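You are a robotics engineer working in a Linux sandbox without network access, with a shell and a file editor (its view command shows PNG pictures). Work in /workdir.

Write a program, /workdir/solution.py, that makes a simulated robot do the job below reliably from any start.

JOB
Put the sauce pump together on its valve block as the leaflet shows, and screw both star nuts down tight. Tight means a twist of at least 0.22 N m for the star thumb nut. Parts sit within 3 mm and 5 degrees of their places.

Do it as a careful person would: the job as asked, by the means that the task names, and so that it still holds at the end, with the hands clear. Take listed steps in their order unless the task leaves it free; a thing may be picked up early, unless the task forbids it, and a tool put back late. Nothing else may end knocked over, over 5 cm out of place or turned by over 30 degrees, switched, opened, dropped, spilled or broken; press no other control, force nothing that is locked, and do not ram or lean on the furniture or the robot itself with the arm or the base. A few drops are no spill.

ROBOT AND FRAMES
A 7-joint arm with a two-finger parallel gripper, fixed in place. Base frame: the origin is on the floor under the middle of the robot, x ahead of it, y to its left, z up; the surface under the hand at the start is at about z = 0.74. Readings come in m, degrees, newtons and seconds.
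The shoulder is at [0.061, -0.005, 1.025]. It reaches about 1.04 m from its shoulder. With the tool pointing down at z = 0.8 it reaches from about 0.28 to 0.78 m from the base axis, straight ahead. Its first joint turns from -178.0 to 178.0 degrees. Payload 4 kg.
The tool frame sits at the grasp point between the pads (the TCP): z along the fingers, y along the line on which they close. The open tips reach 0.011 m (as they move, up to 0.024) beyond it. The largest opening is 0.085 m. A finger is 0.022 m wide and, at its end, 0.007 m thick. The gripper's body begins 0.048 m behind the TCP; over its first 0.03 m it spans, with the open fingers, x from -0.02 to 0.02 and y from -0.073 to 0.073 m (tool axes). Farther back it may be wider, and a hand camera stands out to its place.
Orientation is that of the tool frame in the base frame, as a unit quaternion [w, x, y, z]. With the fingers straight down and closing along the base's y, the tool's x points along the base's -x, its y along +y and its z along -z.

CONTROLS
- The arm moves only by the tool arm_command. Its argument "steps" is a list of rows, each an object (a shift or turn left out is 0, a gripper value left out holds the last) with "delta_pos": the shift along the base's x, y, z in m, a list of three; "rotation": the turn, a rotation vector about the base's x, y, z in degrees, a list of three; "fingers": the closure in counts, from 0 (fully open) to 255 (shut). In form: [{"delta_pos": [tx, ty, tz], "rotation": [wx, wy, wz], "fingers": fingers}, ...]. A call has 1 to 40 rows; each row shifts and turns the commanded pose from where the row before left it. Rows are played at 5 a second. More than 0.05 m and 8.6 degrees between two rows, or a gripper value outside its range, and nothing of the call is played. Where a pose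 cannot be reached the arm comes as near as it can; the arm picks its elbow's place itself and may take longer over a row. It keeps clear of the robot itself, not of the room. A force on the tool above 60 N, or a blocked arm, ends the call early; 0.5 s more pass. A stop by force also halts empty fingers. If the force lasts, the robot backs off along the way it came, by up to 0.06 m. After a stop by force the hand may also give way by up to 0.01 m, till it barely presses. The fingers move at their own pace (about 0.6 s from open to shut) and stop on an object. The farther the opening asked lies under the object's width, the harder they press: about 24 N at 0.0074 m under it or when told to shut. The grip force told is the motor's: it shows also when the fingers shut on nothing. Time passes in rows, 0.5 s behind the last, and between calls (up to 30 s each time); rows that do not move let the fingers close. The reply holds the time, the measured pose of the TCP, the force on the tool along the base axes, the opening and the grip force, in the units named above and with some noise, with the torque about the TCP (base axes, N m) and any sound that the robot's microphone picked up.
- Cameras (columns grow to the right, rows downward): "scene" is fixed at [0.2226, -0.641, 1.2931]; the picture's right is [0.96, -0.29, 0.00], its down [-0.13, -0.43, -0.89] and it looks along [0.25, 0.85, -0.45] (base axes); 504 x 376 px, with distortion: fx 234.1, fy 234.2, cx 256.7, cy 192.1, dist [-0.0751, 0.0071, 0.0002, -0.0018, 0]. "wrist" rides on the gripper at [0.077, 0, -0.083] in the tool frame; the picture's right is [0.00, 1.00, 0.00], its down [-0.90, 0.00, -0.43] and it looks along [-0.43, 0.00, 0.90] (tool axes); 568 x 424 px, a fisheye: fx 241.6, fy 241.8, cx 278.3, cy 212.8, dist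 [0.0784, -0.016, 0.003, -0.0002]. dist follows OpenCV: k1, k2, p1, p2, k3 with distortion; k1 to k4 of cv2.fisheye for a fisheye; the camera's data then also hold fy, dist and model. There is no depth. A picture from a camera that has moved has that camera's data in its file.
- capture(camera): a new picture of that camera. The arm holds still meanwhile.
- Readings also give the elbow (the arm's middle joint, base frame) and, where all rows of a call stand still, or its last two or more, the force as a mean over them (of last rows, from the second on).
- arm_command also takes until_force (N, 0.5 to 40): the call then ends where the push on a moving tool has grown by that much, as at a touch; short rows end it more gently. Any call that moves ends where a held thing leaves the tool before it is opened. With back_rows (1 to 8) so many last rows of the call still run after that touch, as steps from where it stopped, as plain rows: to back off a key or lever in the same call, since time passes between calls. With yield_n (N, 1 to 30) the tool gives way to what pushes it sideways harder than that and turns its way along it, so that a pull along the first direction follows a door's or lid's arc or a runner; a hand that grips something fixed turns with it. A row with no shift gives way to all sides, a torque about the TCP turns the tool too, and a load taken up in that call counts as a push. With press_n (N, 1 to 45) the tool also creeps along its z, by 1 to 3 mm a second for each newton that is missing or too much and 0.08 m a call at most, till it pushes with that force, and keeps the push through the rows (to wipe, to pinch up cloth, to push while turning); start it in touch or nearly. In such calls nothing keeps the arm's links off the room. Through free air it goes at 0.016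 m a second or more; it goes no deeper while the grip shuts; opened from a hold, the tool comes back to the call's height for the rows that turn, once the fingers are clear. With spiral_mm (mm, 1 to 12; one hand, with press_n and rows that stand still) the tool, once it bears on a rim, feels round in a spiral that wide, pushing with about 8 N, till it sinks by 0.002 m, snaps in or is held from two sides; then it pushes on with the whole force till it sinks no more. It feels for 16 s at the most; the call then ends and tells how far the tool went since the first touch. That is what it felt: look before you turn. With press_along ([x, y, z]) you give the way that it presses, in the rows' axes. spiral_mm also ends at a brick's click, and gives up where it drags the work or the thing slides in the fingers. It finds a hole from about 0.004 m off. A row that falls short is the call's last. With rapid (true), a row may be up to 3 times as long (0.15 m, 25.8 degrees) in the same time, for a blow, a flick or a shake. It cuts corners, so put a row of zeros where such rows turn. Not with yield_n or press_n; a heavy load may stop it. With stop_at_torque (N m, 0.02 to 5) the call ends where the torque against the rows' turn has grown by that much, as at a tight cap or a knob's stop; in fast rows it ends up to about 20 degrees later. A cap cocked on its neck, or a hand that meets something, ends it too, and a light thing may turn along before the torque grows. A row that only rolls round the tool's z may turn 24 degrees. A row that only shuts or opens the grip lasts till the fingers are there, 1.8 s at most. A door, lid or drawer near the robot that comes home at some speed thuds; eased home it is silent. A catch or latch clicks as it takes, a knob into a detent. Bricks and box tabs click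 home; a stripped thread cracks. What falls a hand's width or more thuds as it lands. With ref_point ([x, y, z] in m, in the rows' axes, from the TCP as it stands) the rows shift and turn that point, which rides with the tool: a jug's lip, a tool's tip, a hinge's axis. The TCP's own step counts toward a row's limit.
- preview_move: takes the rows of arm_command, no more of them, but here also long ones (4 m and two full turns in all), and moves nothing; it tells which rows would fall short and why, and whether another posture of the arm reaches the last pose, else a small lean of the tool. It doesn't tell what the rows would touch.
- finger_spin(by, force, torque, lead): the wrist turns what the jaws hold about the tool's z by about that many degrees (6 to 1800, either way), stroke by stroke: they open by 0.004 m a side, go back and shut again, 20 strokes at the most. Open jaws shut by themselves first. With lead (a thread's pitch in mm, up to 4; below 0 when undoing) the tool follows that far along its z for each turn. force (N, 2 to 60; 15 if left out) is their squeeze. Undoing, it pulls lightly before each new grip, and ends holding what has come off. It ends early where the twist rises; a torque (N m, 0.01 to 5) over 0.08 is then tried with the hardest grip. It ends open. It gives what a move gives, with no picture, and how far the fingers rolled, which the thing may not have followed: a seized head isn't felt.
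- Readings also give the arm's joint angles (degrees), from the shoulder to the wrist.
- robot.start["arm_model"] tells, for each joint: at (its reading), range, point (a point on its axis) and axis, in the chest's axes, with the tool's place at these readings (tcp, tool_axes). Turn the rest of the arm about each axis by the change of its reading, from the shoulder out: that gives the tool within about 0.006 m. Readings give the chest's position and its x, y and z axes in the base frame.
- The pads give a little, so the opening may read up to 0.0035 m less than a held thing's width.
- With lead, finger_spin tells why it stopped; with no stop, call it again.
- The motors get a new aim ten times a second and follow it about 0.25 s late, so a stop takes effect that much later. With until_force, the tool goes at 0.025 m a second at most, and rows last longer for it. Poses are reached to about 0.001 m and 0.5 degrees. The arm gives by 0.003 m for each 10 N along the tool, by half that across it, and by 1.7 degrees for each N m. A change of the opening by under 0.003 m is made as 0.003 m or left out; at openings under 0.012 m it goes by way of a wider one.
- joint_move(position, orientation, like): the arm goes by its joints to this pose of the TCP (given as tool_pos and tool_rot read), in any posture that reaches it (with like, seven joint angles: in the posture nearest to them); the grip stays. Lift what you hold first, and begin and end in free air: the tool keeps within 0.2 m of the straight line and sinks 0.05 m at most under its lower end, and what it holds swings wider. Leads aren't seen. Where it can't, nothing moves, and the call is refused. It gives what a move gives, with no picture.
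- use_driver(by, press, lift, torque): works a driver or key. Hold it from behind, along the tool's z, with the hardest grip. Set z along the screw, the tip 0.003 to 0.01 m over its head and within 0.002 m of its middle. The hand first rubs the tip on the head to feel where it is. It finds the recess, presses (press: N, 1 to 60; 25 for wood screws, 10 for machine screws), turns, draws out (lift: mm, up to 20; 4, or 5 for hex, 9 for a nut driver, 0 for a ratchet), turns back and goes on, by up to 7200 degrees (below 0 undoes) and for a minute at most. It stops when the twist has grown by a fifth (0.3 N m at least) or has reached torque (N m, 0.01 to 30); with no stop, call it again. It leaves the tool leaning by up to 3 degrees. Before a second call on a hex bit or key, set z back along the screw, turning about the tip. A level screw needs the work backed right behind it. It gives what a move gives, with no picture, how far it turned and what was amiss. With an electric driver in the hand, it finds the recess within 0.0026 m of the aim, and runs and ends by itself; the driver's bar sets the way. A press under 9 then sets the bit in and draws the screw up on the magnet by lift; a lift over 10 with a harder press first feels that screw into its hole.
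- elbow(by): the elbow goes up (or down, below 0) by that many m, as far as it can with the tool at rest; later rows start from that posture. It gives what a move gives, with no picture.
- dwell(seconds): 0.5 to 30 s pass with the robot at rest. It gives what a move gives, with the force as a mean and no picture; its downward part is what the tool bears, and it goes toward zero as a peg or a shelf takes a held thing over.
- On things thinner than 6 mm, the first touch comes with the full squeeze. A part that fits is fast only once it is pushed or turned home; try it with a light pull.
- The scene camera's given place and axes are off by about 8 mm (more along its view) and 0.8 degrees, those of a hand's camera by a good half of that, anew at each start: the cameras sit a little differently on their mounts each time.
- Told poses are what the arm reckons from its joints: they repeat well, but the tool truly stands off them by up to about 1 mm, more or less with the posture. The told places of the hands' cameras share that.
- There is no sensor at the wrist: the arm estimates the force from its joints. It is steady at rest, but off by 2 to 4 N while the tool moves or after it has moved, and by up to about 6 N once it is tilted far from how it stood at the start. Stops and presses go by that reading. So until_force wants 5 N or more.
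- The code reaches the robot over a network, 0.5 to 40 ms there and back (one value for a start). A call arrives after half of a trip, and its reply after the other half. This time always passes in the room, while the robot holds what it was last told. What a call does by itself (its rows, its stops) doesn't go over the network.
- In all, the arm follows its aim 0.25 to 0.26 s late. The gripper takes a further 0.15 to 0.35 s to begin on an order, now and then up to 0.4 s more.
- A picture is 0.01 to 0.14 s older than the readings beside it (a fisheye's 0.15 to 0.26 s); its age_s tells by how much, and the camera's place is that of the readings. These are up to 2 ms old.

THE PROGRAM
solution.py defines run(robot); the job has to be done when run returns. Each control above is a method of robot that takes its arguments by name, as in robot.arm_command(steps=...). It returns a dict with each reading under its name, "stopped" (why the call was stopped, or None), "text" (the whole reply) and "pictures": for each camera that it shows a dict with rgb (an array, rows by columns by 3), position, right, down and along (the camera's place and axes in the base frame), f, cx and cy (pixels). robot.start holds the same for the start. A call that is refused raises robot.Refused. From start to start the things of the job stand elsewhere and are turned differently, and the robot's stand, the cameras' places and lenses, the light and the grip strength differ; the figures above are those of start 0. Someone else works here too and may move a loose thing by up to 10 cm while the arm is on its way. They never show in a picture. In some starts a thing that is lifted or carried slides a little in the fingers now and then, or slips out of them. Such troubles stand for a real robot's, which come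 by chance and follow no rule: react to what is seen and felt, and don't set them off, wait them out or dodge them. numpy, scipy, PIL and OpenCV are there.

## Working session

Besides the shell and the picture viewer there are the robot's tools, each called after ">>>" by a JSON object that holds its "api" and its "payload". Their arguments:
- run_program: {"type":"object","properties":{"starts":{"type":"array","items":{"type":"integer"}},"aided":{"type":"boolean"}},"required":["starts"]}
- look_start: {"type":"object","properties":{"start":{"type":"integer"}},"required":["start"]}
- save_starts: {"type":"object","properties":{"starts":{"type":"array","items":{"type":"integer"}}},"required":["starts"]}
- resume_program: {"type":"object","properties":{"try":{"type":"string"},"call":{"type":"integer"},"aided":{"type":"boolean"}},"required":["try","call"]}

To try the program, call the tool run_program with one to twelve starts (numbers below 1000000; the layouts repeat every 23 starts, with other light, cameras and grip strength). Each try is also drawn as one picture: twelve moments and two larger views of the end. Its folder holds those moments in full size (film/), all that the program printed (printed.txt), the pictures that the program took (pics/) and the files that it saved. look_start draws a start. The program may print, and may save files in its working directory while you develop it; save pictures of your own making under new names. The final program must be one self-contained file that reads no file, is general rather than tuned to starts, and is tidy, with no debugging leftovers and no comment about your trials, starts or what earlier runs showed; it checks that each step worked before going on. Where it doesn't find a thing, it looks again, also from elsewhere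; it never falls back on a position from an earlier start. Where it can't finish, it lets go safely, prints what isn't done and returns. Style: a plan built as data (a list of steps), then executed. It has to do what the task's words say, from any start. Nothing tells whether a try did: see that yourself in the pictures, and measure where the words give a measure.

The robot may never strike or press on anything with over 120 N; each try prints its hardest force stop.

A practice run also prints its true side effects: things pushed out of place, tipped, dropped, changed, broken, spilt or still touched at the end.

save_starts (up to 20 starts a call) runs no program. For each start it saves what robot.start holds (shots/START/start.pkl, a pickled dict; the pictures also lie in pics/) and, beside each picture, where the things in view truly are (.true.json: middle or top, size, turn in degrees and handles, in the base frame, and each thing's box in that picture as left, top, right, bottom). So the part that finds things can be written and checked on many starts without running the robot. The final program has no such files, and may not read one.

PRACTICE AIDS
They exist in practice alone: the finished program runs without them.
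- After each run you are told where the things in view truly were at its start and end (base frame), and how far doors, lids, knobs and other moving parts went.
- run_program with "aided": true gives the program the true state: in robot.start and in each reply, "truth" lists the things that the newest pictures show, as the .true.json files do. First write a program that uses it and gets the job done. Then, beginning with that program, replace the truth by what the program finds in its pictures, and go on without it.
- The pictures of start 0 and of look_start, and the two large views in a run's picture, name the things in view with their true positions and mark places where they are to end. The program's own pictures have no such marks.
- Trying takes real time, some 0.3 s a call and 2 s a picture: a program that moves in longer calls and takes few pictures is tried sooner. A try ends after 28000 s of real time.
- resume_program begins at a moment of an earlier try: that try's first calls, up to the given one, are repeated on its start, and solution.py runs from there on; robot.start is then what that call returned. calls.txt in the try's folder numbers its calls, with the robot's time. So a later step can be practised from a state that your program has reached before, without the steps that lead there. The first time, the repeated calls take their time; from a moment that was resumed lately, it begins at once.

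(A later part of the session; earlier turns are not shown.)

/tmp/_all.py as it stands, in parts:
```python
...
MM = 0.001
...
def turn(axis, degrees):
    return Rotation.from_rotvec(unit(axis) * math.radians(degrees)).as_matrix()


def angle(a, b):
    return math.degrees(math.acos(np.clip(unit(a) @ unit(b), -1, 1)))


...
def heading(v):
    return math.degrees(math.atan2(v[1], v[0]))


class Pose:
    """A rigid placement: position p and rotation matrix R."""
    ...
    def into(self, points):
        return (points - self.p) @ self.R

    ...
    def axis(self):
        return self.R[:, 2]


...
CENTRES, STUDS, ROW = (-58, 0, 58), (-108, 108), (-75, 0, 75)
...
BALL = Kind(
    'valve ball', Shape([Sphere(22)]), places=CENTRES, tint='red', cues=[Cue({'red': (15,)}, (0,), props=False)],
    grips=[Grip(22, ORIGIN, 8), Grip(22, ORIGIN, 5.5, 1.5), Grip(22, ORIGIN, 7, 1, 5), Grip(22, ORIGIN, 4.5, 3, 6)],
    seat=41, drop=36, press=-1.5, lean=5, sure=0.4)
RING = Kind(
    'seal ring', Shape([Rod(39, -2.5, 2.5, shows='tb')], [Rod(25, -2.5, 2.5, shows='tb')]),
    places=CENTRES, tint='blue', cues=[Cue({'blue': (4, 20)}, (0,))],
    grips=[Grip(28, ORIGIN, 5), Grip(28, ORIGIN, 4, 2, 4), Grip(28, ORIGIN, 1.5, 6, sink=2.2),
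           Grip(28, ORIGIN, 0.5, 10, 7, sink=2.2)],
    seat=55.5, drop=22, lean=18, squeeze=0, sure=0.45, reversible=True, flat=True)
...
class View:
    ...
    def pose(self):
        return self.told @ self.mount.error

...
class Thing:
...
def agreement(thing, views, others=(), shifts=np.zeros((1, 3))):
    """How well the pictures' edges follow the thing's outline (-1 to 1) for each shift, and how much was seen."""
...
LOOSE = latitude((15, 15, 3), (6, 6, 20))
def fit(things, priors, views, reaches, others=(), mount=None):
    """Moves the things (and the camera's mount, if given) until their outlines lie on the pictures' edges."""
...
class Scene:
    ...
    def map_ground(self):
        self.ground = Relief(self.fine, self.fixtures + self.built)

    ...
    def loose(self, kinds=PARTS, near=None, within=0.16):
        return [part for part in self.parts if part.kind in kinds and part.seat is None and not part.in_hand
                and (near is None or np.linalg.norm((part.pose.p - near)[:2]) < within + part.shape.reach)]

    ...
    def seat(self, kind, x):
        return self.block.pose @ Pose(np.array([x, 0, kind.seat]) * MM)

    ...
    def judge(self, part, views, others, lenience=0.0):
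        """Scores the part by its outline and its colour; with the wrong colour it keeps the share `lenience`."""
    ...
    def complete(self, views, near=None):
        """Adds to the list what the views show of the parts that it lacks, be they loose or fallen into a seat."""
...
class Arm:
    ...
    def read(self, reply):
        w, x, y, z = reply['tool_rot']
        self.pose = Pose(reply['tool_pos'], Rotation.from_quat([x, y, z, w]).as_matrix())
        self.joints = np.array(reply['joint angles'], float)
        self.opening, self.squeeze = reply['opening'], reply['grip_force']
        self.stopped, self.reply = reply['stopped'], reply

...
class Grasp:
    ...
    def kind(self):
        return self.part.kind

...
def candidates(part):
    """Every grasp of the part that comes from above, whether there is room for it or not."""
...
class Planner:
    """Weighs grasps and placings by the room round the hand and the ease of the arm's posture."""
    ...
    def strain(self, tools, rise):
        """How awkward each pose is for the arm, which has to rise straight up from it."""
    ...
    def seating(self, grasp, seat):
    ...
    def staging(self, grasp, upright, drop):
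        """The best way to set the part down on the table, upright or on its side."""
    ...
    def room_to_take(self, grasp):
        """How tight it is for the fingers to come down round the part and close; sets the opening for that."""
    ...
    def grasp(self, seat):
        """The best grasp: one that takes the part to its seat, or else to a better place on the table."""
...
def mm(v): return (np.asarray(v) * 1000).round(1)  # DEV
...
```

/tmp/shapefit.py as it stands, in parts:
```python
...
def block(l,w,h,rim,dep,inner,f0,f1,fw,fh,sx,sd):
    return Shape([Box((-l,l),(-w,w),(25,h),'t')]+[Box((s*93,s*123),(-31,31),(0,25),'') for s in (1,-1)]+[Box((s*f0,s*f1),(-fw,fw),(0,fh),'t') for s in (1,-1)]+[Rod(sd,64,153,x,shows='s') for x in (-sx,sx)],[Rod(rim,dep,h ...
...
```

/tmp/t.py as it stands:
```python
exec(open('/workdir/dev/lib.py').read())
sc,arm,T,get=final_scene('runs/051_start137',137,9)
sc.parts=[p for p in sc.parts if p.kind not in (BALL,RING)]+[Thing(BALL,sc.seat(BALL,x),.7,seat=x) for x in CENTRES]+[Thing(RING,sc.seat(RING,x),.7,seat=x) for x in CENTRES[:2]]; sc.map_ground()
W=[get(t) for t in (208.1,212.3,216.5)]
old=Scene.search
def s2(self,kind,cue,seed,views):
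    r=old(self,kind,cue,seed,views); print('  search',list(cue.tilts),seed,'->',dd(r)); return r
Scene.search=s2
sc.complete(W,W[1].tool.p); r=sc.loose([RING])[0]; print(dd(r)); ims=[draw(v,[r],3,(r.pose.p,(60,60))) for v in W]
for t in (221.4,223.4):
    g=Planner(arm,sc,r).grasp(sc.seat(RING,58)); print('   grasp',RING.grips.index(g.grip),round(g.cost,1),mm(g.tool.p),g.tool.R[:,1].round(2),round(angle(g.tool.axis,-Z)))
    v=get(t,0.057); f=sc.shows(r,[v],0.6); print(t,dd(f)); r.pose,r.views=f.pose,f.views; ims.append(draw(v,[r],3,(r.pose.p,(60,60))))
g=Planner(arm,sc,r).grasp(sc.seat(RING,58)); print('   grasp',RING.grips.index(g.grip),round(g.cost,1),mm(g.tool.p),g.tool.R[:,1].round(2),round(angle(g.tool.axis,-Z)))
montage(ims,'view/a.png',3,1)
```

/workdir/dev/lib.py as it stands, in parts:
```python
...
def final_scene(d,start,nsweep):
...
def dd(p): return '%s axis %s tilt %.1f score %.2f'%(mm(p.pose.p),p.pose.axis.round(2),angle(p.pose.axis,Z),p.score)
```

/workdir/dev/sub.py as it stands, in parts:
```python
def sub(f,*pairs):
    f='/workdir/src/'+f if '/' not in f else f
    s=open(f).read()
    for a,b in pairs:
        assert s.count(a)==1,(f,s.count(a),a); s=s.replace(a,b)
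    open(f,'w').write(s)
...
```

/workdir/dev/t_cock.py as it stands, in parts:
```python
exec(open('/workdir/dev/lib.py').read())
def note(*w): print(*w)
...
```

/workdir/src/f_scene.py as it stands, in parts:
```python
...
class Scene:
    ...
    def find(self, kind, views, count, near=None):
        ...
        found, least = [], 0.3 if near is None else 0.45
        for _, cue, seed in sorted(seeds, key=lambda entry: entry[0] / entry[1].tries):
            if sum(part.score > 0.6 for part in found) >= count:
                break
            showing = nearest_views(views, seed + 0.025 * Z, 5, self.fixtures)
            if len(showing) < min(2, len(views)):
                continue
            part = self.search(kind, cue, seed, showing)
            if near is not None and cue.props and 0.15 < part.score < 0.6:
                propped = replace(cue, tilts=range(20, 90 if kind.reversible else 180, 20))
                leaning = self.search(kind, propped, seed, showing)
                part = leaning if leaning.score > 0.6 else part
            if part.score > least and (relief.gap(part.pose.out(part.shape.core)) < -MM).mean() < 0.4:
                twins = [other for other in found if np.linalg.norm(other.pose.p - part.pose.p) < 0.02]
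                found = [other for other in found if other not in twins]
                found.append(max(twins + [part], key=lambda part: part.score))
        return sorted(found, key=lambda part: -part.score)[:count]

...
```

```bash
cd /workdir && cat > /tmp/t2.py <<'E'
exec(open('/workdir/dev/lib.py').read())
import time
sc,arm,T,get=final_scene('runs/051_start137',137,9)
sc.parts=[p for p in sc.parts if p.kind not in (BALL,RING)]+[Thing(BALL,sc.seat(BALL,x),.7,seat=x) for x in CENTRES]+[Thing(RING,sc.seat(RING,x),.7,seat=x) for x in CENTRES[:2]]; sc.map_ground()
W=[get(t) for t in (208.1,212.3,216.5)]
sc.complete(W,W[1].tool.p); r=sc.loose([RING])[0]; print(dd(r))
V=W+[get(221.4,0.057),get(223.4,0.057)]
others=[t for t in sc.things if t is not r]
def rep(t,views): return ' '.join('%.2f/%.0f'%(agreement(t,[v],others)[0][0],agreement(t,[v],others)[1]) for v in views)
print('flat',rep(r,V))
for views in (W,V):
  for tilt in (0,10,20,30):
    for yaw in range(0,360,90) if tilt else (0,):
        t=Thing(RING,Pose(r.pose.p-0.003*Z,turn(Z,yaw)@turn(Y,tilt)))
        fit([t],[LOOSE],views,(4,3,2,1.5),others); sc.judge(t,views,others)
        print(tilt,yaw,dd(t),rep(t,V))
E
python3 /tmp/t2.py; grep -n "^def " dev/lib.py
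```

```text
[565.8 500.3 760.5] axis [ 0. -0.  1.] tilt 0.0 score 0.83
flat 0.75/310 0.91/311 0.80/386 0.92/340 0.92/462
0 0 [565.5 500.4 757.1] axis [0.09 0.04 0.99] tilt 5.7 score 0.89 0.85/295 0.91/298 0.87/363 0.92/320 0.93/439
10 0 [565.2 500.3 757.1] axis [0.28 0.14 0.95] tilt 18.6 score 0.92 0.87/292 0.91/304 0.92/352 0.93/336 0.94/439
10 90 [565.3 500.2 757.2] axis [0.24 0.16 0.96] tilt 16.7 score 0.92 0.87/292 0.91/305 0.92/357 0.92/333 0.94/439
10 180 [565.7 500.4 757.7] axis [0.05 0.02 1.  ] tilt 2.8 score 0.87 0.84/297 0.91/296 0.82/367 0.92/322 0.93/437
10 270 [565.6 500.5 757.2] axis [ 0.11 -0.07  0.99] tilt 7.5 score 0.88 0.85/302 0.90/277 0.84/360 0.92/321 0.92/433
20 0 [565.3 500.3 757.1] axis [0.29 0.15 0.94] tilt 19.3 score 0.92 0.87/291 0.91/306 0.92/353 0.93/336 0.94/439
20 90 [565.3 500.3 757.6] axis [0.19 0.2  0.96] tilt 16.4 score 0.91 0.86/288 0.91/302 0.91/359 0.93/333 0.94/445
20 180 [565.6 500.4 757.9] axis [-0.03  0.01  1.  ] tilt 1.6 score 0.85 0.81/299 0.91/295 0.80/365 0.92/323 0.91/433
20 270 [565.4 500.3 757. ] axis [ 0.09 -0.16  0.98] tilt 10.4 score 0.85 0.82/311 0.91/294 0.79/365 0.92/320 0.89/428
30 0 [565.3 500.3 757.1] axis [0.3  0.15 0.94] tilt 19.7 score 0.92 0.87/293 0.91/304 0.92/348 0.93/336 0.94/439
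30 90 [565.4 500.3 757.8] axis [0.08 0.37 0.93] tilt 22.0 score 0.81 0.68/269 0.87/291 0.82/359 0.91/329 0.91/451
30 180 [565.9 500.5 756.9] axis [-0.46  0.03  0.89] tilt 27.7 score 0.66 0.52/246 0.67/249 0.71/340 0.73/273 0.55/347
30 270 [565.2 500.1 756.6] axis [ 0.04 -0.27  0.96] tilt 16.0 score 0.84 0.82/308 0.91/284 0.74/353 0.91/302 0.76/396
0 0 [565.1 500.1 757.1] axis [0.22 0.11 0.97] tilt 14.1 score 0.94 0.86/298 0.92/302 0.90/363 0.93/305 0.95/432
10 0 [565.1 500.1 757.5] axis [0.28 0.14 0.95] tilt 18.4 score 0.94 0.87/295 0.91/305 0.92/355 0.93/337 0.95/440
10 90 [565.2 500.1 757.5] axis [0.26 0.16 0.95] tilt 17.7 score 0.94 0.87/292 0.91/305 0.92/355 0.93/337 0.95/440
10 180 [565.3 500.1 757.6] axis [0.13 0.08 0.99] tilt 8.9 score 0.92 0.85/302 0.92/298 0.88/370 0.92/308 0.94/445
10 270 [565.2 500.2 757.4] axis [0.19 0.03 0.98] tilt 10.8 score 0.93 0.85/306 0.92/294 0.89/369 0.93/323 0.95/439
20 0 [565.1 500.1 757.6] axis [0.29 0.15 0.94] tilt 19.4 score 0.94 0.87/291 0.91/306 0.92/354 0.93/337 0.95/440
20 90 [565.2 500.1 757.7] axis [0.25 0.18 0.95] tilt 17.9 score 0.94 0.87/292 0.91/303 0.92/357 0.93/335 0.95/440
20 180 [565.4 500.2 758. ] axis [0.06 0.06 1.  ] tilt 4.8 score 0.92 0.84/297 0.91/296 0.84/366 0.93/323 0.94/443
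20 270 [565.2 500.2 757.3] axis [ 0.17 -0.02  0.98] tilt 10.1 score 0.93 0.85/308 0.91/277 0.88/366 0.93/322 0.94/440
30 0 [565.2 500.1 757.6] axis [0.3  0.15 0.94] tilt 19.8 score 0.94 0.87/293 0.91/304 0.92/349 0.93/337 0.95/440
30 90 [565.3 500.2 758.1] axis [0.18 0.27 0.94] tilt 19.2 score 0.92 0.80/281 0.90/302 0.89/358 0.93/335 0.94/458
30 180 [566.4 500.5 757.7] axis [-0.47 -0.03  0.88] tilt 28.0 score 0.66 0.50/253 0.69/250 0.70/341 0.74/273 0.56/348
30 270 [565.2 500.2 756.8] axis [ 0.08 -0.21  0.97] tilt 13.2 score 0.87 0.81/314 0.91/294 0.75/362 0.92/317 0.85/417
6:def load(f): return pickle.load(open(f, 'rb'))
7:def montage(ims, out, cols=2, scale=1.0):
14:def records(d):
24:def rpose(rep):
26:def recviews(d,mount=None):
34:def surveydir(s): return glob.glob('/workdir/runs/00[789]_start%d'%s)[0]
35:def alltruth(V):
40:def draw(v,things,scale=2,crop=None,color=(255,0,255)):
50:def cached_scene(s,parts=True):
57:def run_views(d):
69:def at(V,t): return min(V,key=lambda v:abs(v.t-t))
70:def pic_views(d,base,calls,opening=0.0853):
79:def final_views(d,start,openings={}):
87:def final_scene(d,start,nsweep):
100:def dd(p): return '%s axis %s tilt %.1f score %.2f'%(mm(p.pose.p),p.pose.axis.round(2),angle(p.pose.axis,Z),p.score)
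```

```bash
cd /workdir && cat runs/051_start137/printed.txt; sed -n 120,175p runs/051_start137/calls.txt | cut -c1-160
```

```text
fit the seal ring at 58 mm along the block: the seal ring left the fingers
fit the seal ring at 58 mm along the block: the fingers did not close on the seal ring
fit the seal ring at 58 mm along the block: the fingers did not close on the seal ring
fit the seal ring at 58 mm along the block: the fingers did not close on the seal ring
fit the seal ring at 58 mm along the block: the fingers did not close on the seal ring
fit the seal ring at 58 mm along the block: the seal ring did not stay in place
fit the seal ring at 58 mm along the block: the fingers did not close on the seal ring
fit the seal ring at 58 mm along the block: the fingers did not close on the seal ring
Not done: fit the seal ring at 58 mm along the block; fit the pump cylinder at -58 mm along the block; fit the pump cylinder at 0 mm along the block; fit the pump cylinder at 58 mm along the block; fit the piston at -58 mm along the block; fit the piston at 0 mm along the block; fit the piston at 58 mm along the block; fit the yoke bar at 0 mm along the block; fit the star thumb nut at -108 mm along the block; fit the star thumb nut at 108 mm along the block; screw down the nut at 108 mm; screw down the nut at -108 mm; tighten the nut at -108 mm; tighten the nut at 108 mm; tighten the nut at -108 mm; tighten the nut at 108 mm
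120 194.2 s capture
121 195.9 s arm_command
122 196.0 s capture
123 198.6 s arm_command
124 199.8 s arm_command
125 200.9 s arm_command
126 208.0 s arm_command
127 208.1 s capture
128 212.2 s arm_command
129 212.3 s capture
130 216.5 s arm_command
131 216.5 s capture
132 221.4 s arm_command
133 221.4 s capture
134 223.3 s arm_command
135 223.4 s capture
136 224.8 s arm_command
137 227.0 s arm_command
138 228.1 s arm_command
139 229.3 s arm_command
140 231.2 s arm_command
141 234.8 s arm_command
142 234.8 s capture
143 238.8 s arm_command
144 238.8 s capture
145 242.8 s arm_command
146 242.8 s capture
147 247.7 s arm_command
148 247.7 s capture
149 249.7 s arm_command
150 249.7 s capture
151 253.1 s arm_command
152 253.1 s capture
153 254.4 s arm_command
154 256.6 s arm_command
155 257.9 s arm_command
156 259.1 s arm_command
157 261.0 s arm_command
158 266.0 s arm_command
159 266.0 s capture
160 270.0 s arm_command
161 270.0 s capture
162 274.0 s arm_command
163 274.0 s capture
164 279.3 s arm_command
165 279.3 s capture
166 281.5 s arm_command
167 281.6 s capture
168 288.7 s arm_command
169 288.8 s capture
170 294.9 s arm_command
171 295.0 s capture
172 296.4 s arm_command
173 298.5 s arm_command
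174 299.8 s arm_command
175 301.0 s arm_command
```

```bash
cd /workdir && cp -r src /tmp/src_v3 && cat dev/sub.py dev/mkres2.py && python3 - <<'E'
import sys; sys.path.insert(0,'dev')
from sub import sub
sub('src/f_scene.py',
("if near is not None and cue.props and 0.15 < part.score < 0.6:", "if near is not None and cue.props and 0.15 < part.score < (0.9 if kind is RING else 0.6):"),
("part = leaning if leaning.score > 0.6 else part", "part = leaning if leaning.score > max(0.6, part.score + 0.03) else part"))
E
python3 /tmp/t.py; ls dev/t_*
```

```text
def sub(f,*pairs):
    f='/workdir/src/'+f if '/' not in f else f
    s=open(f).read()
    for a,b in pairs:
        assert s.count(a)==1,(f,s.count(a),a); s=s.replace(a,b)
    open(f,'w').write(s)
def between_(f,a,b,new):
    f='/workdir/src/'+f if '/' not in f else f
    s=open(f).read(); i=s.index(a); j=s.index(b,i) if b else len(s)
    open(f,'w').write(s[:i]+new+s[j:])
# mkres2.py START TESTFILE : solution.py for a resume, with a bare Fitter made from the saved start
exec(open('/workdir/dev/lib.py').read())
st=dict(load('/workdir/shots/%s/start.pkl'%sys.argv[1])); st.pop('truth',None)
st['pictures']={'wrist':{k:v for k,v in st['pictures']['wrist'].items() if k!='rgb'}}
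def plain(x):
    if isinstance(x,np.ndarray): return x.tolist()
    if isinstance(x,dict): return {k:plain(v) for k,v in x.items()}
    if isinstance(x,(list,tuple)): return [plain(v) for v in x]
    if isinstance(x,np.generic): return x.item()
    return x
code='''
STATE=%r
def run(robot):
    np.set_printoptions(suppress=True, precision=4, linewidth=200)
    class R0: start=STATE
    f=Fitter(R0); f.arm.robot=robot
    f.arm.call('dwell',seconds=0.5); f.arm.aim=f.arm.pose
    test(f)
'''%(plain(st),)
open('/workdir/solution.py','w').write(_src+code+open(sys.argv[2]).read())
  search [0] [0.5635 0.5024 0.74  ] -> [565.8 500.3 760.5] axis [ 0. -0.  1.] tilt 0.0 score 0.83
  search [20, 40, 60, 80] [0.5635 0.5024 0.74  ] -> [565.3 500.3 757.2] axis [0.29 0.16 0.94] tilt 19.3 score 0.92
[565.3 500.3 757.2] axis [0.29 0.16 0.94] tilt 19.3 score 0.92
   grasp 3 25.1 [570.5 498.  780.9] [ 0.92 -0.3  -0.23] 22
221.4 [565.2 500.2 757.5] axis [0.29 0.16 0.94] tilt 19.4 score 0.93
   grasp 3 17.2 [562.3 494.7 781.1] [ 0.68 -0.73 -0.09] 6
223.4 [565.1 500.1 757.6] axis [0.29 0.16 0.94] tilt 19.5 score 0.95
   grasp 3 24.2 [570.7 501.4 781.4] [ 0.83 -0.53 -0.17] 12
dev/t_cock.py
dev/t_cock2.py
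dev/t_cyl.py
dev/t_drag.py
dev/t_drop.py
dev/t_edge.py
dev/t_nut.py
dev/t_nut90.py
dev/t_ringtop.py
dev/t_tamp.py
dev/t_ydrag.py
dev/t_ydrop.py
```

```bash
cd /workdir && cat >> /tmp/t.py <<'E'

b=sc.fixtures[1].pose; print('board',mm(b.p),heading(b.R[:,0]), 'ring in board',mm(b.into(r.pose.p)), (r.pose.axis@b.R).round(2))
pl=Planner(arm,sc,r)
G=list(candidates(r)); C=np.array([g.cost for g in G])+pl.strain([g.tool for g in G],0.045)
rows=[]
for g,c in zip(G,C):
    if c<30:
        room=pl.room_to_take(g)
        if room<99: rows.append((c+room,RING.grips.index(g.grip),(g.tool.R[:,1]@b.R).round(2),round(angle(g.tool.axis,-Z)),room,round(pl.seating(g,sc.seat(RING,58)).cost,1)))
for x in sorted(rows,key=lambda x:x[0])[:25]: print(x)
E
python3 /tmp/t.py | tail -27
```

```text
   grasp 3 24.2 [570.7 501.4 781.4] [ 0.83 -0.53 -0.17] 12
board [553.7 570.1 740. ] -89.967841427185 ring in board [70.  11.4 17.6] [-0.16  0.29  0.94]
(np.float64(2.5749103526748534), 0, array([-0.96, -0.25, -0.09]), 7, 1.5, inf)
(np.float64(3.7748958022273045), 0, array([0.96, 0.25, 0.09]), 7, 1.5, inf)
(np.float64(4.3822275826121935), 1, array([-0.96, -0.25, -0.09]), 7, 1.5, inf)
(np.float64(5.024287138786901), 1, array([ 0.73,  0.68, -0.09]), 7, 1.5, inf)
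(np.float64(5.029069160133015), 1, array([0.88, 0.48, 0.  ]), 5, 1.5, inf)
(np.float64(5.478820099820075), 0, array([0.88, 0.48, 0.  ]), 5, 4, inf)
(np.float64(5.582212156869878), 1, array([0.96, 0.25, 0.09]), 7, 1.5, inf)
(np.float64(5.652181358990607), 1, array([ 0.73,  0.68, -0.09]), 14, 1.5, inf)
(np.float64(5.746124453975269), 1, array([-0.96, -0.25, -0.09]), 22, 1.5, inf)
(np.float64(6.057252032319623), 1, array([-0.88, -0.48, -0.  ]), 5, 1.5, inf)
(np.float64(6.1588409337949255), 0, array([0.88, 0.48, 0.  ]), 13, 4, inf)
(np.float64(6.471575711504354), 0, array([-0.88, -0.48, -0.  ]), 21, 4, inf)
(np.float64(6.499713097138938), 0, array([-0.88, -0.48, -0.  ]), 13, 4, inf)
(np.float64(6.527009120682228), 0, array([-0.88, -0.48, -0.  ]), 5, 4, inf)
(np.float64(6.9206892997361305), 1, array([ 0.73,  0.68, -0.09]), 22, 1.5, inf)
(np.float64(6.9460734900175), 1, array([0.96, 0.25, 0.09]), 22, 1.5, inf)
(np.float64(7.022593881595805), 1, array([-0.96, -0.25, -0.09]), 30, 1.5, inf)
(np.float64(7.252052975762327), 1, array([-0.96, -0.25, -0.09]), 14, 4, inf)
(np.float64(7.270149385965858), 0, array([0.88, 0.48, 0.  ]), 21, 4, inf)
(np.float64(7.35358921584931), 1, array([-0.96, -0.25, -0.09]), 7, 4, inf)
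(np.float64(7.473056684258135), 1, array([0.88, 0.48, 0.  ]), 5, 4, inf)
(np.float64(8.157428641403357), 1, array([0.88, 0.48, 0.  ]), 13, 4, inf)
(np.float64(8.160266384691559), 1, array([0.88, 0.48, 0.  ]), 13, 4, inf)
(np.float64(8.222552250869333), 1, array([0.96, 0.25, 0.09]), 30, 1.5, inf)
(np.float64(8.45202182371725), 1, array([0.96, 0.25, 0.09]), 14, 4, inf)
```

View /workdir/view/a.png

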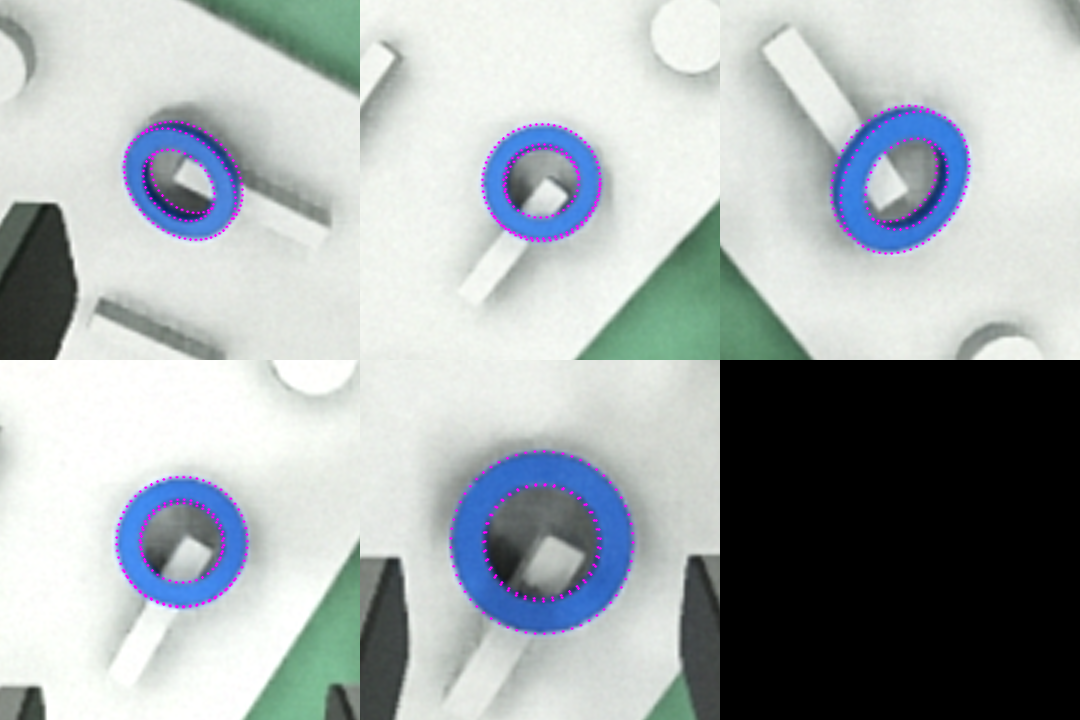

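```bash
cd /workdir && cat >> /tmp/t.py <<'E'
print([ (p.kind.name,mm(p.pose.p),round(p.score,2)) for p in sc.loose()], mm(sc.block.pose.p))
for g in G:
    if g.grip is RING.grips[0] and abs(g.tool.R[2,1])<0.02 and angle(g.tool.axis,-Z)<23:
        print(round(angle(g.tool.axis,-Z)),g.held.axis.round(2),mm(g.held.p),pl.seating(g,sc.seat(RING,58)).cost, pl.staging(g,True,1.5*MM).cost)
g=pl.grasp(sc.seat(RING,58)); print(g.cost,pl.seating(g,sc.seat(RING,58)).cost, pl.staging(g,True,1.5*MM).cost)
E
python3 /tmp/t.py | tail -14
```

```text
[('yoke bar', array([484.9, 195.4, 751.4]), 0.7), ('pump cylinder', array([696.5, 191.7, 775. ]), 0.7), ('pump cylinder', array([507.2, 748.9, 775. ]), 0.7), ('pump cylinder', array([407. , 373.1, 775. ]), 0.7), ('star thumb nut', array([486.3, -34.8, 758. ]), 0.7), ('star thumb nut', array([ 524.1, -173.6,  755.7]), 0.7), ('piston', array([394.1, -43.3, 784.5]), 0.7), ('piston', array([ 628.2, -197.1,  784.5]), 0.7), ('piston', array([568.6, -28.6, 792.5]), 0.7), ('seal ring', array([565.1, 500.1, 757.6]), np.float64(0.92))] [594.  270.3 739.9]
21 [-0.64 -0.   -0.77] [ 0.   0.  18.9] inf inf
13 [-0.53 -0.   -0.85] [ 0.   0.  18.9] inf inf
5 [-0.41 -0.   -0.91] [ 0.   0.  18.9] inf inf
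3 [-0.28 -0.   -0.96] [ 0.   0.  18.9] 1.5176410345347897 inf
11 [-0.14 -0.   -0.99] [ 0.  -0.  18.9] 1.6354990279452717 inf
19 [-0. -0. -1.] [ 0.  -0.  18.9] 0.5840916073414308 inf
19 [ 0.  0. -1.] [ 0.   0.  18.9] 0.5840916073414308 inf
11 [ 0.14  0.   -0.99] [ 0.   0.  18.9] 0.43551952144611494 inf
3 [ 0.28  0.   -0.96] [ 0.   0.  18.9] 0.31764934027196434 inf
5 [ 0.41  0.   -0.91] [ 0.  -0.  18.9] inf inf
13 [ 0.53  0.   -0.85] [-0.  -0.  18.9] inf inf
21 [ 0.64  0.   -0.77] [-0.   0.  18.9] inf inf
24.157821668111627 inf 0.21531961757031962
```

```bash
cd /workdir && cat dev/t_ydrag.py; echo ------; cat dev/t_drag.py | head -30; echo -----; sed -n 75,100p dev/lib.py; cat dev/build.sh; cat dev/mkres.py; cat src/g_arm.py
```

```text
def note(*w):
    if w[0].split()[0] in ("round","shove","grasp","aside","survey","stop"): print("%6.1f"%NOW[0].reply["time_s"],*w)
def test(f):
    sc,arm=f.scene,f.arm
    sc.parts=[Thing(k,sc.seat(k,x),0.7,seat=x) for k in LEAFLET_ORDER[:4] for x in k.places]+[p for p in sc.parts if p.kind is NUT]; sc.map_ground()
    if TIGHTER:
        c=np.array([0.450,0.158,0.747]); R=turn(Y,-15)@pointing_down(180)
        top=Pose(c+0.011*Z-tip_depth(0)*R[:,2],R)
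        f.travel(top.shifted(0.05*Z),0); f.lower(top,4*MM)
        f.move([arm.aim]*2+between(arm.aim,arm.aim.shifted(0.018*X),3*MM),press_n=4,press_along=[0,0,-1]); arm.aim=arm.pose
        f.rise(TABLE+0.2)
    f.recover(None)
    print(carry_out(f,Step('yoke',Fitter.fit_part,(YOKE,0))))
TIGHTER=False
------
def test(f):
    arm=f.arm
    def where():
        arm.picture(); t=[t for t in arm.truth if t['name']=='yoke bar']
        print('yoke',t and (t[0]['centre'],t[0].get('turn'),t[0].get('tilt')), 'tool',arm.pose.p); return np.array(t[0]['centre'])
    c=np.array([0.456,0.158,0.747])
    for press,way in ((6,-X),(12,X*0.5),(3,-X)):
        R=turn(Y,-10)@pointing_down(180)
        top=Pose(c+0.007*Z+0.003*Z-tip_depth(0)*R[:,2],R)
        if press==6: f.travel(top.shifted(0.2*Z),0)
        f.move(between(arm.aim,top.shifted(0.02*Z))); c=where()
        print('left',f.lower(top,4*MM),arm.reply['ft_force'])
        f.move([arm.aim]*2+between(arm.aim,arm.aim.shifted(0.04*way),4*MM),press_n=press,press_along=[0,0,-1])
        print(press,arm.stopped,arm.reply['ft_force'],arm.pose.p)
        arm.aim=arm.pose
        f.move(between(arm.aim,arm.aim.shifted(0.03*Z))); c=where()
-----
    for c in calls:
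        f=fs[caps.index(c)]; p=json.load(open(f[:-3]+'json')); p['rgb']=cv2.imread(f)[:,:,::-1]
        v=View(p,mount,told_pose(p)@mount.told.inverse(),opening); v.block=V[0].block; out.append(v)
    return out
def final_views(d,start,openings={}):
    """views of an unaided final run, by time; needs shots/START/start.pkl"""
    st=load('/workdir/shots/%d/start.pkl'%start); mount=Mount(rpose(st).inverse()@told_pose(st['pictures']['wrist']))
    caps=[l.split() for l in open(d+'/calls.txt') if 'capture' in l]; fs=sorted(glob.glob(d+'/pics/*_wrist.png'))[-len(caps):]
    def get(t,opening=0.0853):
        k=int(np.argmin([abs(float(c[1])-t) for c in caps])); f=fs[k]; p=json.load(open(f[:-3]+'json')); p['rgb']=cv2.imread(f)[:,:,::-1]
        v=View(p,mount,told_pose(p)@mount.told.inverse(),opening); v.t=float(caps[k][1]); return v
    return st,mount,[float(c[1]) for c in caps],get
def final_scene(d,start,nsweep):
    st,mount,T,get=final_views(d,start); f='/workdir/dev/scenes/%d.pkl'%start
    if not os.path.exists(f):
        V=[get(t) for t in T[:nsweep]]; C=[get(t) for t in T[nsweep:nsweep+4]]
        sc=Scene(V,mount); sc.calibrate(V+C); sc.complete(V+C)
        pickle.dump(((mount.error.p,mount.error.R),sc.outline,[(t.kind.name,t.pose.p,t.pose.R) for t in sc.fixtures+sc.parts]),open(f,'wb'))
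    e,o,TT=load(f); mount.error=Pose(*e)
    sc=Scene.__new__(Scene); sc.mount=mount; sc.outline=o; TT=[Thing(KINDS[n],Pose(p,R),0.7) for n,p,R in TT]
    low,high=o.min(0),o.max(0); sc.plan,sc.fine=Grid(low-.03,high+.03,4*MM),Grid(low-.3,high+.3,2*MM)
    sc.block,sc.fixtures,sc.parts=TT[0],TT[:4],TT[4:]; sc.map_ground()
    class R0: start=st
    arm=Arm(R0); arm.mount=mount
    return sc,arm,T,get
def dd(p): return '%s axis %s tilt %.1f score %.2f'%(mm(p.pose.p),p.pose.axis.round(2),angle(p.pose.axis,Z),p.score)
#!/bin/bash
cd /workdir; cat src/*.py "$@" dev/wrap.py > solution.py; python3 -m pyflakes solution.py 2>/dev/null | head; python3 -c "import ast;ast.parse(open('solution.py').read())"
# mkres.py RUNDIR TESTFILE : solution.py that knows the block and the mount of that run and runs test(f) from TESTFILE
exec(open('/workdir/dev/lib.py').read())
d=sys.argv[1]; st=dict(records(d)[0][2]); st.pop('truth',None)
st['pictures']={'wrist':{k:v for k,v in st['pictures']['wrist'].items() if k!='rgb'}}
l=[l for l in open(d+'/log.txt') if ' after ' in l][0]; n=[float(x) for x in re.findall(r'-?\d+\.?\d*',l)]
s=int(d.split('start')[1]); e,o,T=load('/workdir/dev/scenes/%d.pkl'%(23+s%23))
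def plain(x):
    if isinstance(x,np.ndarray): return x.tolist()
    if isinstance(x,dict): return {k:plain(v) for k,v in x.items()}
    if isinstance(x,(list,tuple)): return [plain(v) for v in x]
    if isinstance(x,np.generic): return x.item()
    return x
code='''
STATE=%r
def run(robot):
    np.set_printoptions(suppress=True, precision=4, linewidth=200)
    st,n,o,T=STATE
    class R0: start=st
    f=Fitter(R0); f.arm.robot=robot
    f.arm.aim=f.arm.pose; f.arm.call('dwell',seconds=0.5); f.arm.aim=f.arm.pose
    f.arm.mount.error=Pose().nudged(np.r_[np.array(n[1:4])*MM,np.radians(n[4:7])])
    K={k.name:k for k in (BLOCK,SEAL_BOARD,PISTON_BOARD,LEAFLET)+PARTS}
    sc=Scene.__new__(Scene); sc.mount=f.arm.mount; o=np.float32(o); sc.outline=o; T=[Thing(K[k],Pose(p,R),0.6) for k,p,R in T]
    T[0].pose=Pose(np.array(n[7:10])*MM,turn(Z,n[10]))
    low,high=o.min(0),o.max(0); sc.plan,sc.fine=Grid(low-.03,high+.03,4*MM),Grid(low-.3,high+.3,2*MM)
    sc.block,sc.fixtures,sc.parts=T[0],T[:4],T[4:]; sc.map_ground(); f.scene=sc
    test(f)
'''%(plain((st,n,o,T)),)
open('/workdir/solution.py','w').write(_src+code+open(sys.argv[2]).read())
# ---------------------------------------------------------------- the arm

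class Chain:
    """Forward and inverse kinematics from the robot's own arm model."""

    def __init__(self, start):
        model = start['arm_model']
        chest, frame = np.array(start['chest position']), np.array(start['chest axes'])
        self.at, self.limits = np.array(model['at']), np.array(model['range'])
        self.points = chest + np.array(model['point']) @ frame
        self.axes = unit(np.array(model['axis']) @ frame)
        self.tool = Pose(chest + np.array(model['tcp']) @ frame,
                         Rotation.from_matrix((np.array(model['tool_axes']) @ frame).T).as_matrix())
        self.shoulder = np.array([*self.points[0, :2], self.points[1, 2]])
        self.upper = np.linalg.norm(self.points[3] - self.points[1])
        self.fore = np.linalg.norm(self.points[5] - self.points[3])
        self.hand = np.linalg.norm(self.tool.p - self.points[5])

    def forward(self, q):
        """Tool positions and rotations, joint points and joint axes for rows of joint angles."""
        R, t = np.tile(np.eye(3), (len(q), 1, 1)), np.zeros((len(q), 3))
        points, axes = [], []
        for j in range(7):
            points.append(R @ self.points[j] + t)
            axes.append(R @ self.axes[j])
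            K = np.cross(np.eye(3), self.axes[j])
            a = np.radians(q[:, j] - self.at[j])[:, None, None]
            R = R @ (np.eye(3) + np.sin(a) * K + (1 - np.cos(a)) * (K @ K))
            t = points[-1] - R @ self.points[j]
        return R @ self.tool.p + t, R @ self.tool.R, np.stack(points, 1), np.stack(axes, 1)

    def span(self, bend):
        return math.sqrt(self.upper**2 + self.fore**2 + 2 * self.upper * self.fore * math.cos(math.radians(bend)))

    def inverse(self, poses):
        """Elbow-up joint angles for the poses, and how many degrees each stays off the joint limits."""
        p, R = np.array([pose.p for pose in poses]), np.array([pose.R for pose in poses])
        wrist = p - self.hand * R[:, :, 2] - self.shoulder
        cosine = ((wrist * wrist).sum(1) - self.upper**2 - self.fore**2) / (2 * self.upper * self.fore)
        bend = np.arccos(np.clip(cosine, -1, 1))
        q = np.zeros((len(p), 7))
        q[:, 0] = np.arctan2(wrist[:, 1], wrist[:, 0])
        q[:, 1] = (np.arctan2(np.hypot(wrist[:, 0], wrist[:, 1]), wrist[:, 2])
                   - np.arctan2(self.fore * np.sin(bend), self.upper + self.fore * np.cos(bend)))
        q[:, 3] = bend
        _, straight, _, axes = self.forward(np.degrees(q))
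        frame = np.stack([np.cross(axes[:, 4], axes[:, 5]), axes[:, 5], -axes[:, 4]], 2)
        rest = frame.transpose(0, 2, 1) @ R @ straight.transpose(0, 2, 1) @ frame
        q[:, 4] = -np.arctan2(rest[:, 1, 2], rest[:, 0, 2])
        q[:, 5] = np.arccos(np.clip(rest[:, 2, 2], -1, 1))
        q[:, 6] = -np.arctan2(rest[:, 2, 1], -rest[:, 2, 0])
        q = np.degrees(q)
        room = np.minimum(q - self.limits[:, 0], self.limits[:, 1] - q)
        room[:, 3] = np.minimum(room[:, 3] + 4, q[:, 3] - 10)
        room[:, 5] = np.minimum(room[:, 5], q[:, 5] - 8)
        return q, room.min(1)

    def within_reach(self, pose):
        """The pose, leaning towards the shoulder as far as the arm needs to take it."""
        for _ in range(70):
            if np.linalg.norm(pose.p - self.hand * pose.axis - self.shoulder) < self.span(22):
                break
            pose = Pose(pose.p, turn(np.cross(pose.axis, pose.p - self.shoulder), 1) @ pose.R)
        return pose

    def outward(self, point):
        return unit((point - self.shoulder) * [1, 1, 0])


def between(a, b, shift=0.045, degrees=8.0):
    """Poses from a (left out) to b, in steps no longer than given."""
    twist = b.twist_from(a)
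    n = max(1, math.ceil(np.linalg.norm(twist[:3]) / shift),
            math.ceil(math.degrees(np.linalg.norm(twist[3:])) / degrees))
    return [a.nudged(twist * k / n) for k in range(1, n + 1)]


def pointing_down(side):
    """The tool's rotation with the fingers down and the camera towards `side` (a heading in degrees)."""
    return turn(Z, side) @ np.diag([1.0, -1.0, -1.0])


class Arm:
    """Sends moves and keeps the commanded pose (`aim`) and the newest readings."""

    WIDEST = 0.0853

    def __init__(self, robot):
        self.robot, self.chain = robot, Chain(robot.start)
        self.read(robot.start)
        self.aim = self.pose
        self.mount = Mount(self.pose.inverse() @ told_pose(robot.start['pictures']['wrist']))

    def read(self, reply):
        w, x, y, z = reply['tool_rot']
        self.pose = Pose(reply['tool_pos'], Rotation.from_quat([x, y, z, w]).as_matrix())
        self.joints = np.array(reply['joint angles'], float)
        self.opening, self.squeeze = reply['opening'], reply['grip_force']
        self.stopped, self.reply = reply['stopped'], reply

    def call(self, control, **arguments):
        try:
            self.read(getattr(self.robot, control)(**arguments))
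        except self.robot.Refused as refusal:
            raise Trouble(f'{control} was refused: {refusal}')

    def counts(self, opening):
        return int(np.clip(round(255 * (1 - opening / self.WIDEST)), 0, 255))

    def play(self, poses, opening=None, **options):
        """Runs through the poses, one row each; tells whether it got to the last."""
        for first in range(0, len(poses), 40):
            path = [self.aim] + poses[first:first + 40]
            twists = [b.twist_from(a) for a, b in zip(path, path[1:])]
            rows = [{'delta_pos': t[:3].round(6).tolist(), 'rotation': np.degrees(t[3:]).round(4).tolist()}
                    for t in twists]
            if opening is not None and first == 0:
                rows[0]['fingers'] = self.counts(opening)
            self.call('arm_command', steps=rows, **options)
            self.aim = path[-1]
            if self.stopped or self.lag() > 8 * MM:
                way = unit(path[-1].p - path[0].p)
                straight = self.stopped and "on the row's line" in self.stopped and 'until_force' in options
                self.aim = self.aim.shifted(way * (way @ (self.pose.p - self.aim.p))) if straight else self.pose
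                return False
        return True

    def lag(self):
        twist = self.pose.twist_from(self.aim)
        return np.linalg.norm(twist[:3]) + 0.1 * np.linalg.norm(twist[3:])

    def grip(self, opening):
        self.play([self.aim], opening)

    def trim(self):
        """What has to be added to a commanded pose for the tool to stand there."""
        twist = self.aim.twist_from(self.pose)
        return np.r_[np.clip(twist[:3], -4 * MM, 4 * MM), np.clip(twist[3:], -0.015, 0.015)]

    def repose(self, goal):
        """Goes to the goal by the joints, into the elbow-up posture."""
        x, y, z, w = Rotation.from_matrix(goal.R).as_quat().tolist()
        self.call('joint_move', position=goal.p.tolist(), orientation=[w, x, y, z],
                  like=np.clip(self.chain.inverse([goal])[0][0], *self.chain.limits.T).tolist())
        self.aim = self.pose if self.stopped else goal
        return not self.stopped

    def route(self, goal, headroom):
        """Rows up, across as the joints would go, and down to the goal; headroom tells how far a pose could sink."""
        ends = np.array([self.joints, self.chain.inverse([goal])[0][0]])
        share = np.linspace(0, 1, 61)[:, None]
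        p, R, _, _ = self.chain.forward(ends[0] + share * (ends[1] - ends[0]))
        first, last = self.aim.twist_from(Pose(p[0], R[0])), goal.twist_from(Pose(p[-1], R[-1]))
        across = [Pose(*pair).nudged((1 - s) * first + s * last) for *pair, s in zip(p, R, share[:, 0])]
        level = max(pose.p[2] - headroom(pose) for pose in across[::2])
        heights = np.linspace(max(level, self.aim.p[2]), max(level, goal.p[2]), len(across))
        across = [Pose([*pose.p[:2], z], pose.R) for pose, z in zip(across, heights)]
        fine = between(self.aim, across[0], 0.01) + across + between(across[-1], goal, 0.01)
        fine = [self.aim] + [self.chain.within_reach(pose) for pose in fine[:-1]] + [goal]
        rows = [self.aim]
        for corner, beyond in zip(fine[1:], fine[2:] + [None]):
            bends = beyond is None or len(between(rows[-1], beyond)) > 1
            if bends or np.linalg.norm(np.cross(corner.p - rows[-1].p, unit(beyond.p - rows[-1].p))) > 3 * MM:
                rows += between(rows[-1], corner)
        return rows[1:]

    def picture(self):
        reply = self.robot.capture(camera='wrist')
        self.truth = reply.get('truth')  # DEV
        return View(reply['pictures']['wrist'], self.mount, self.pose, self.opening)
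```

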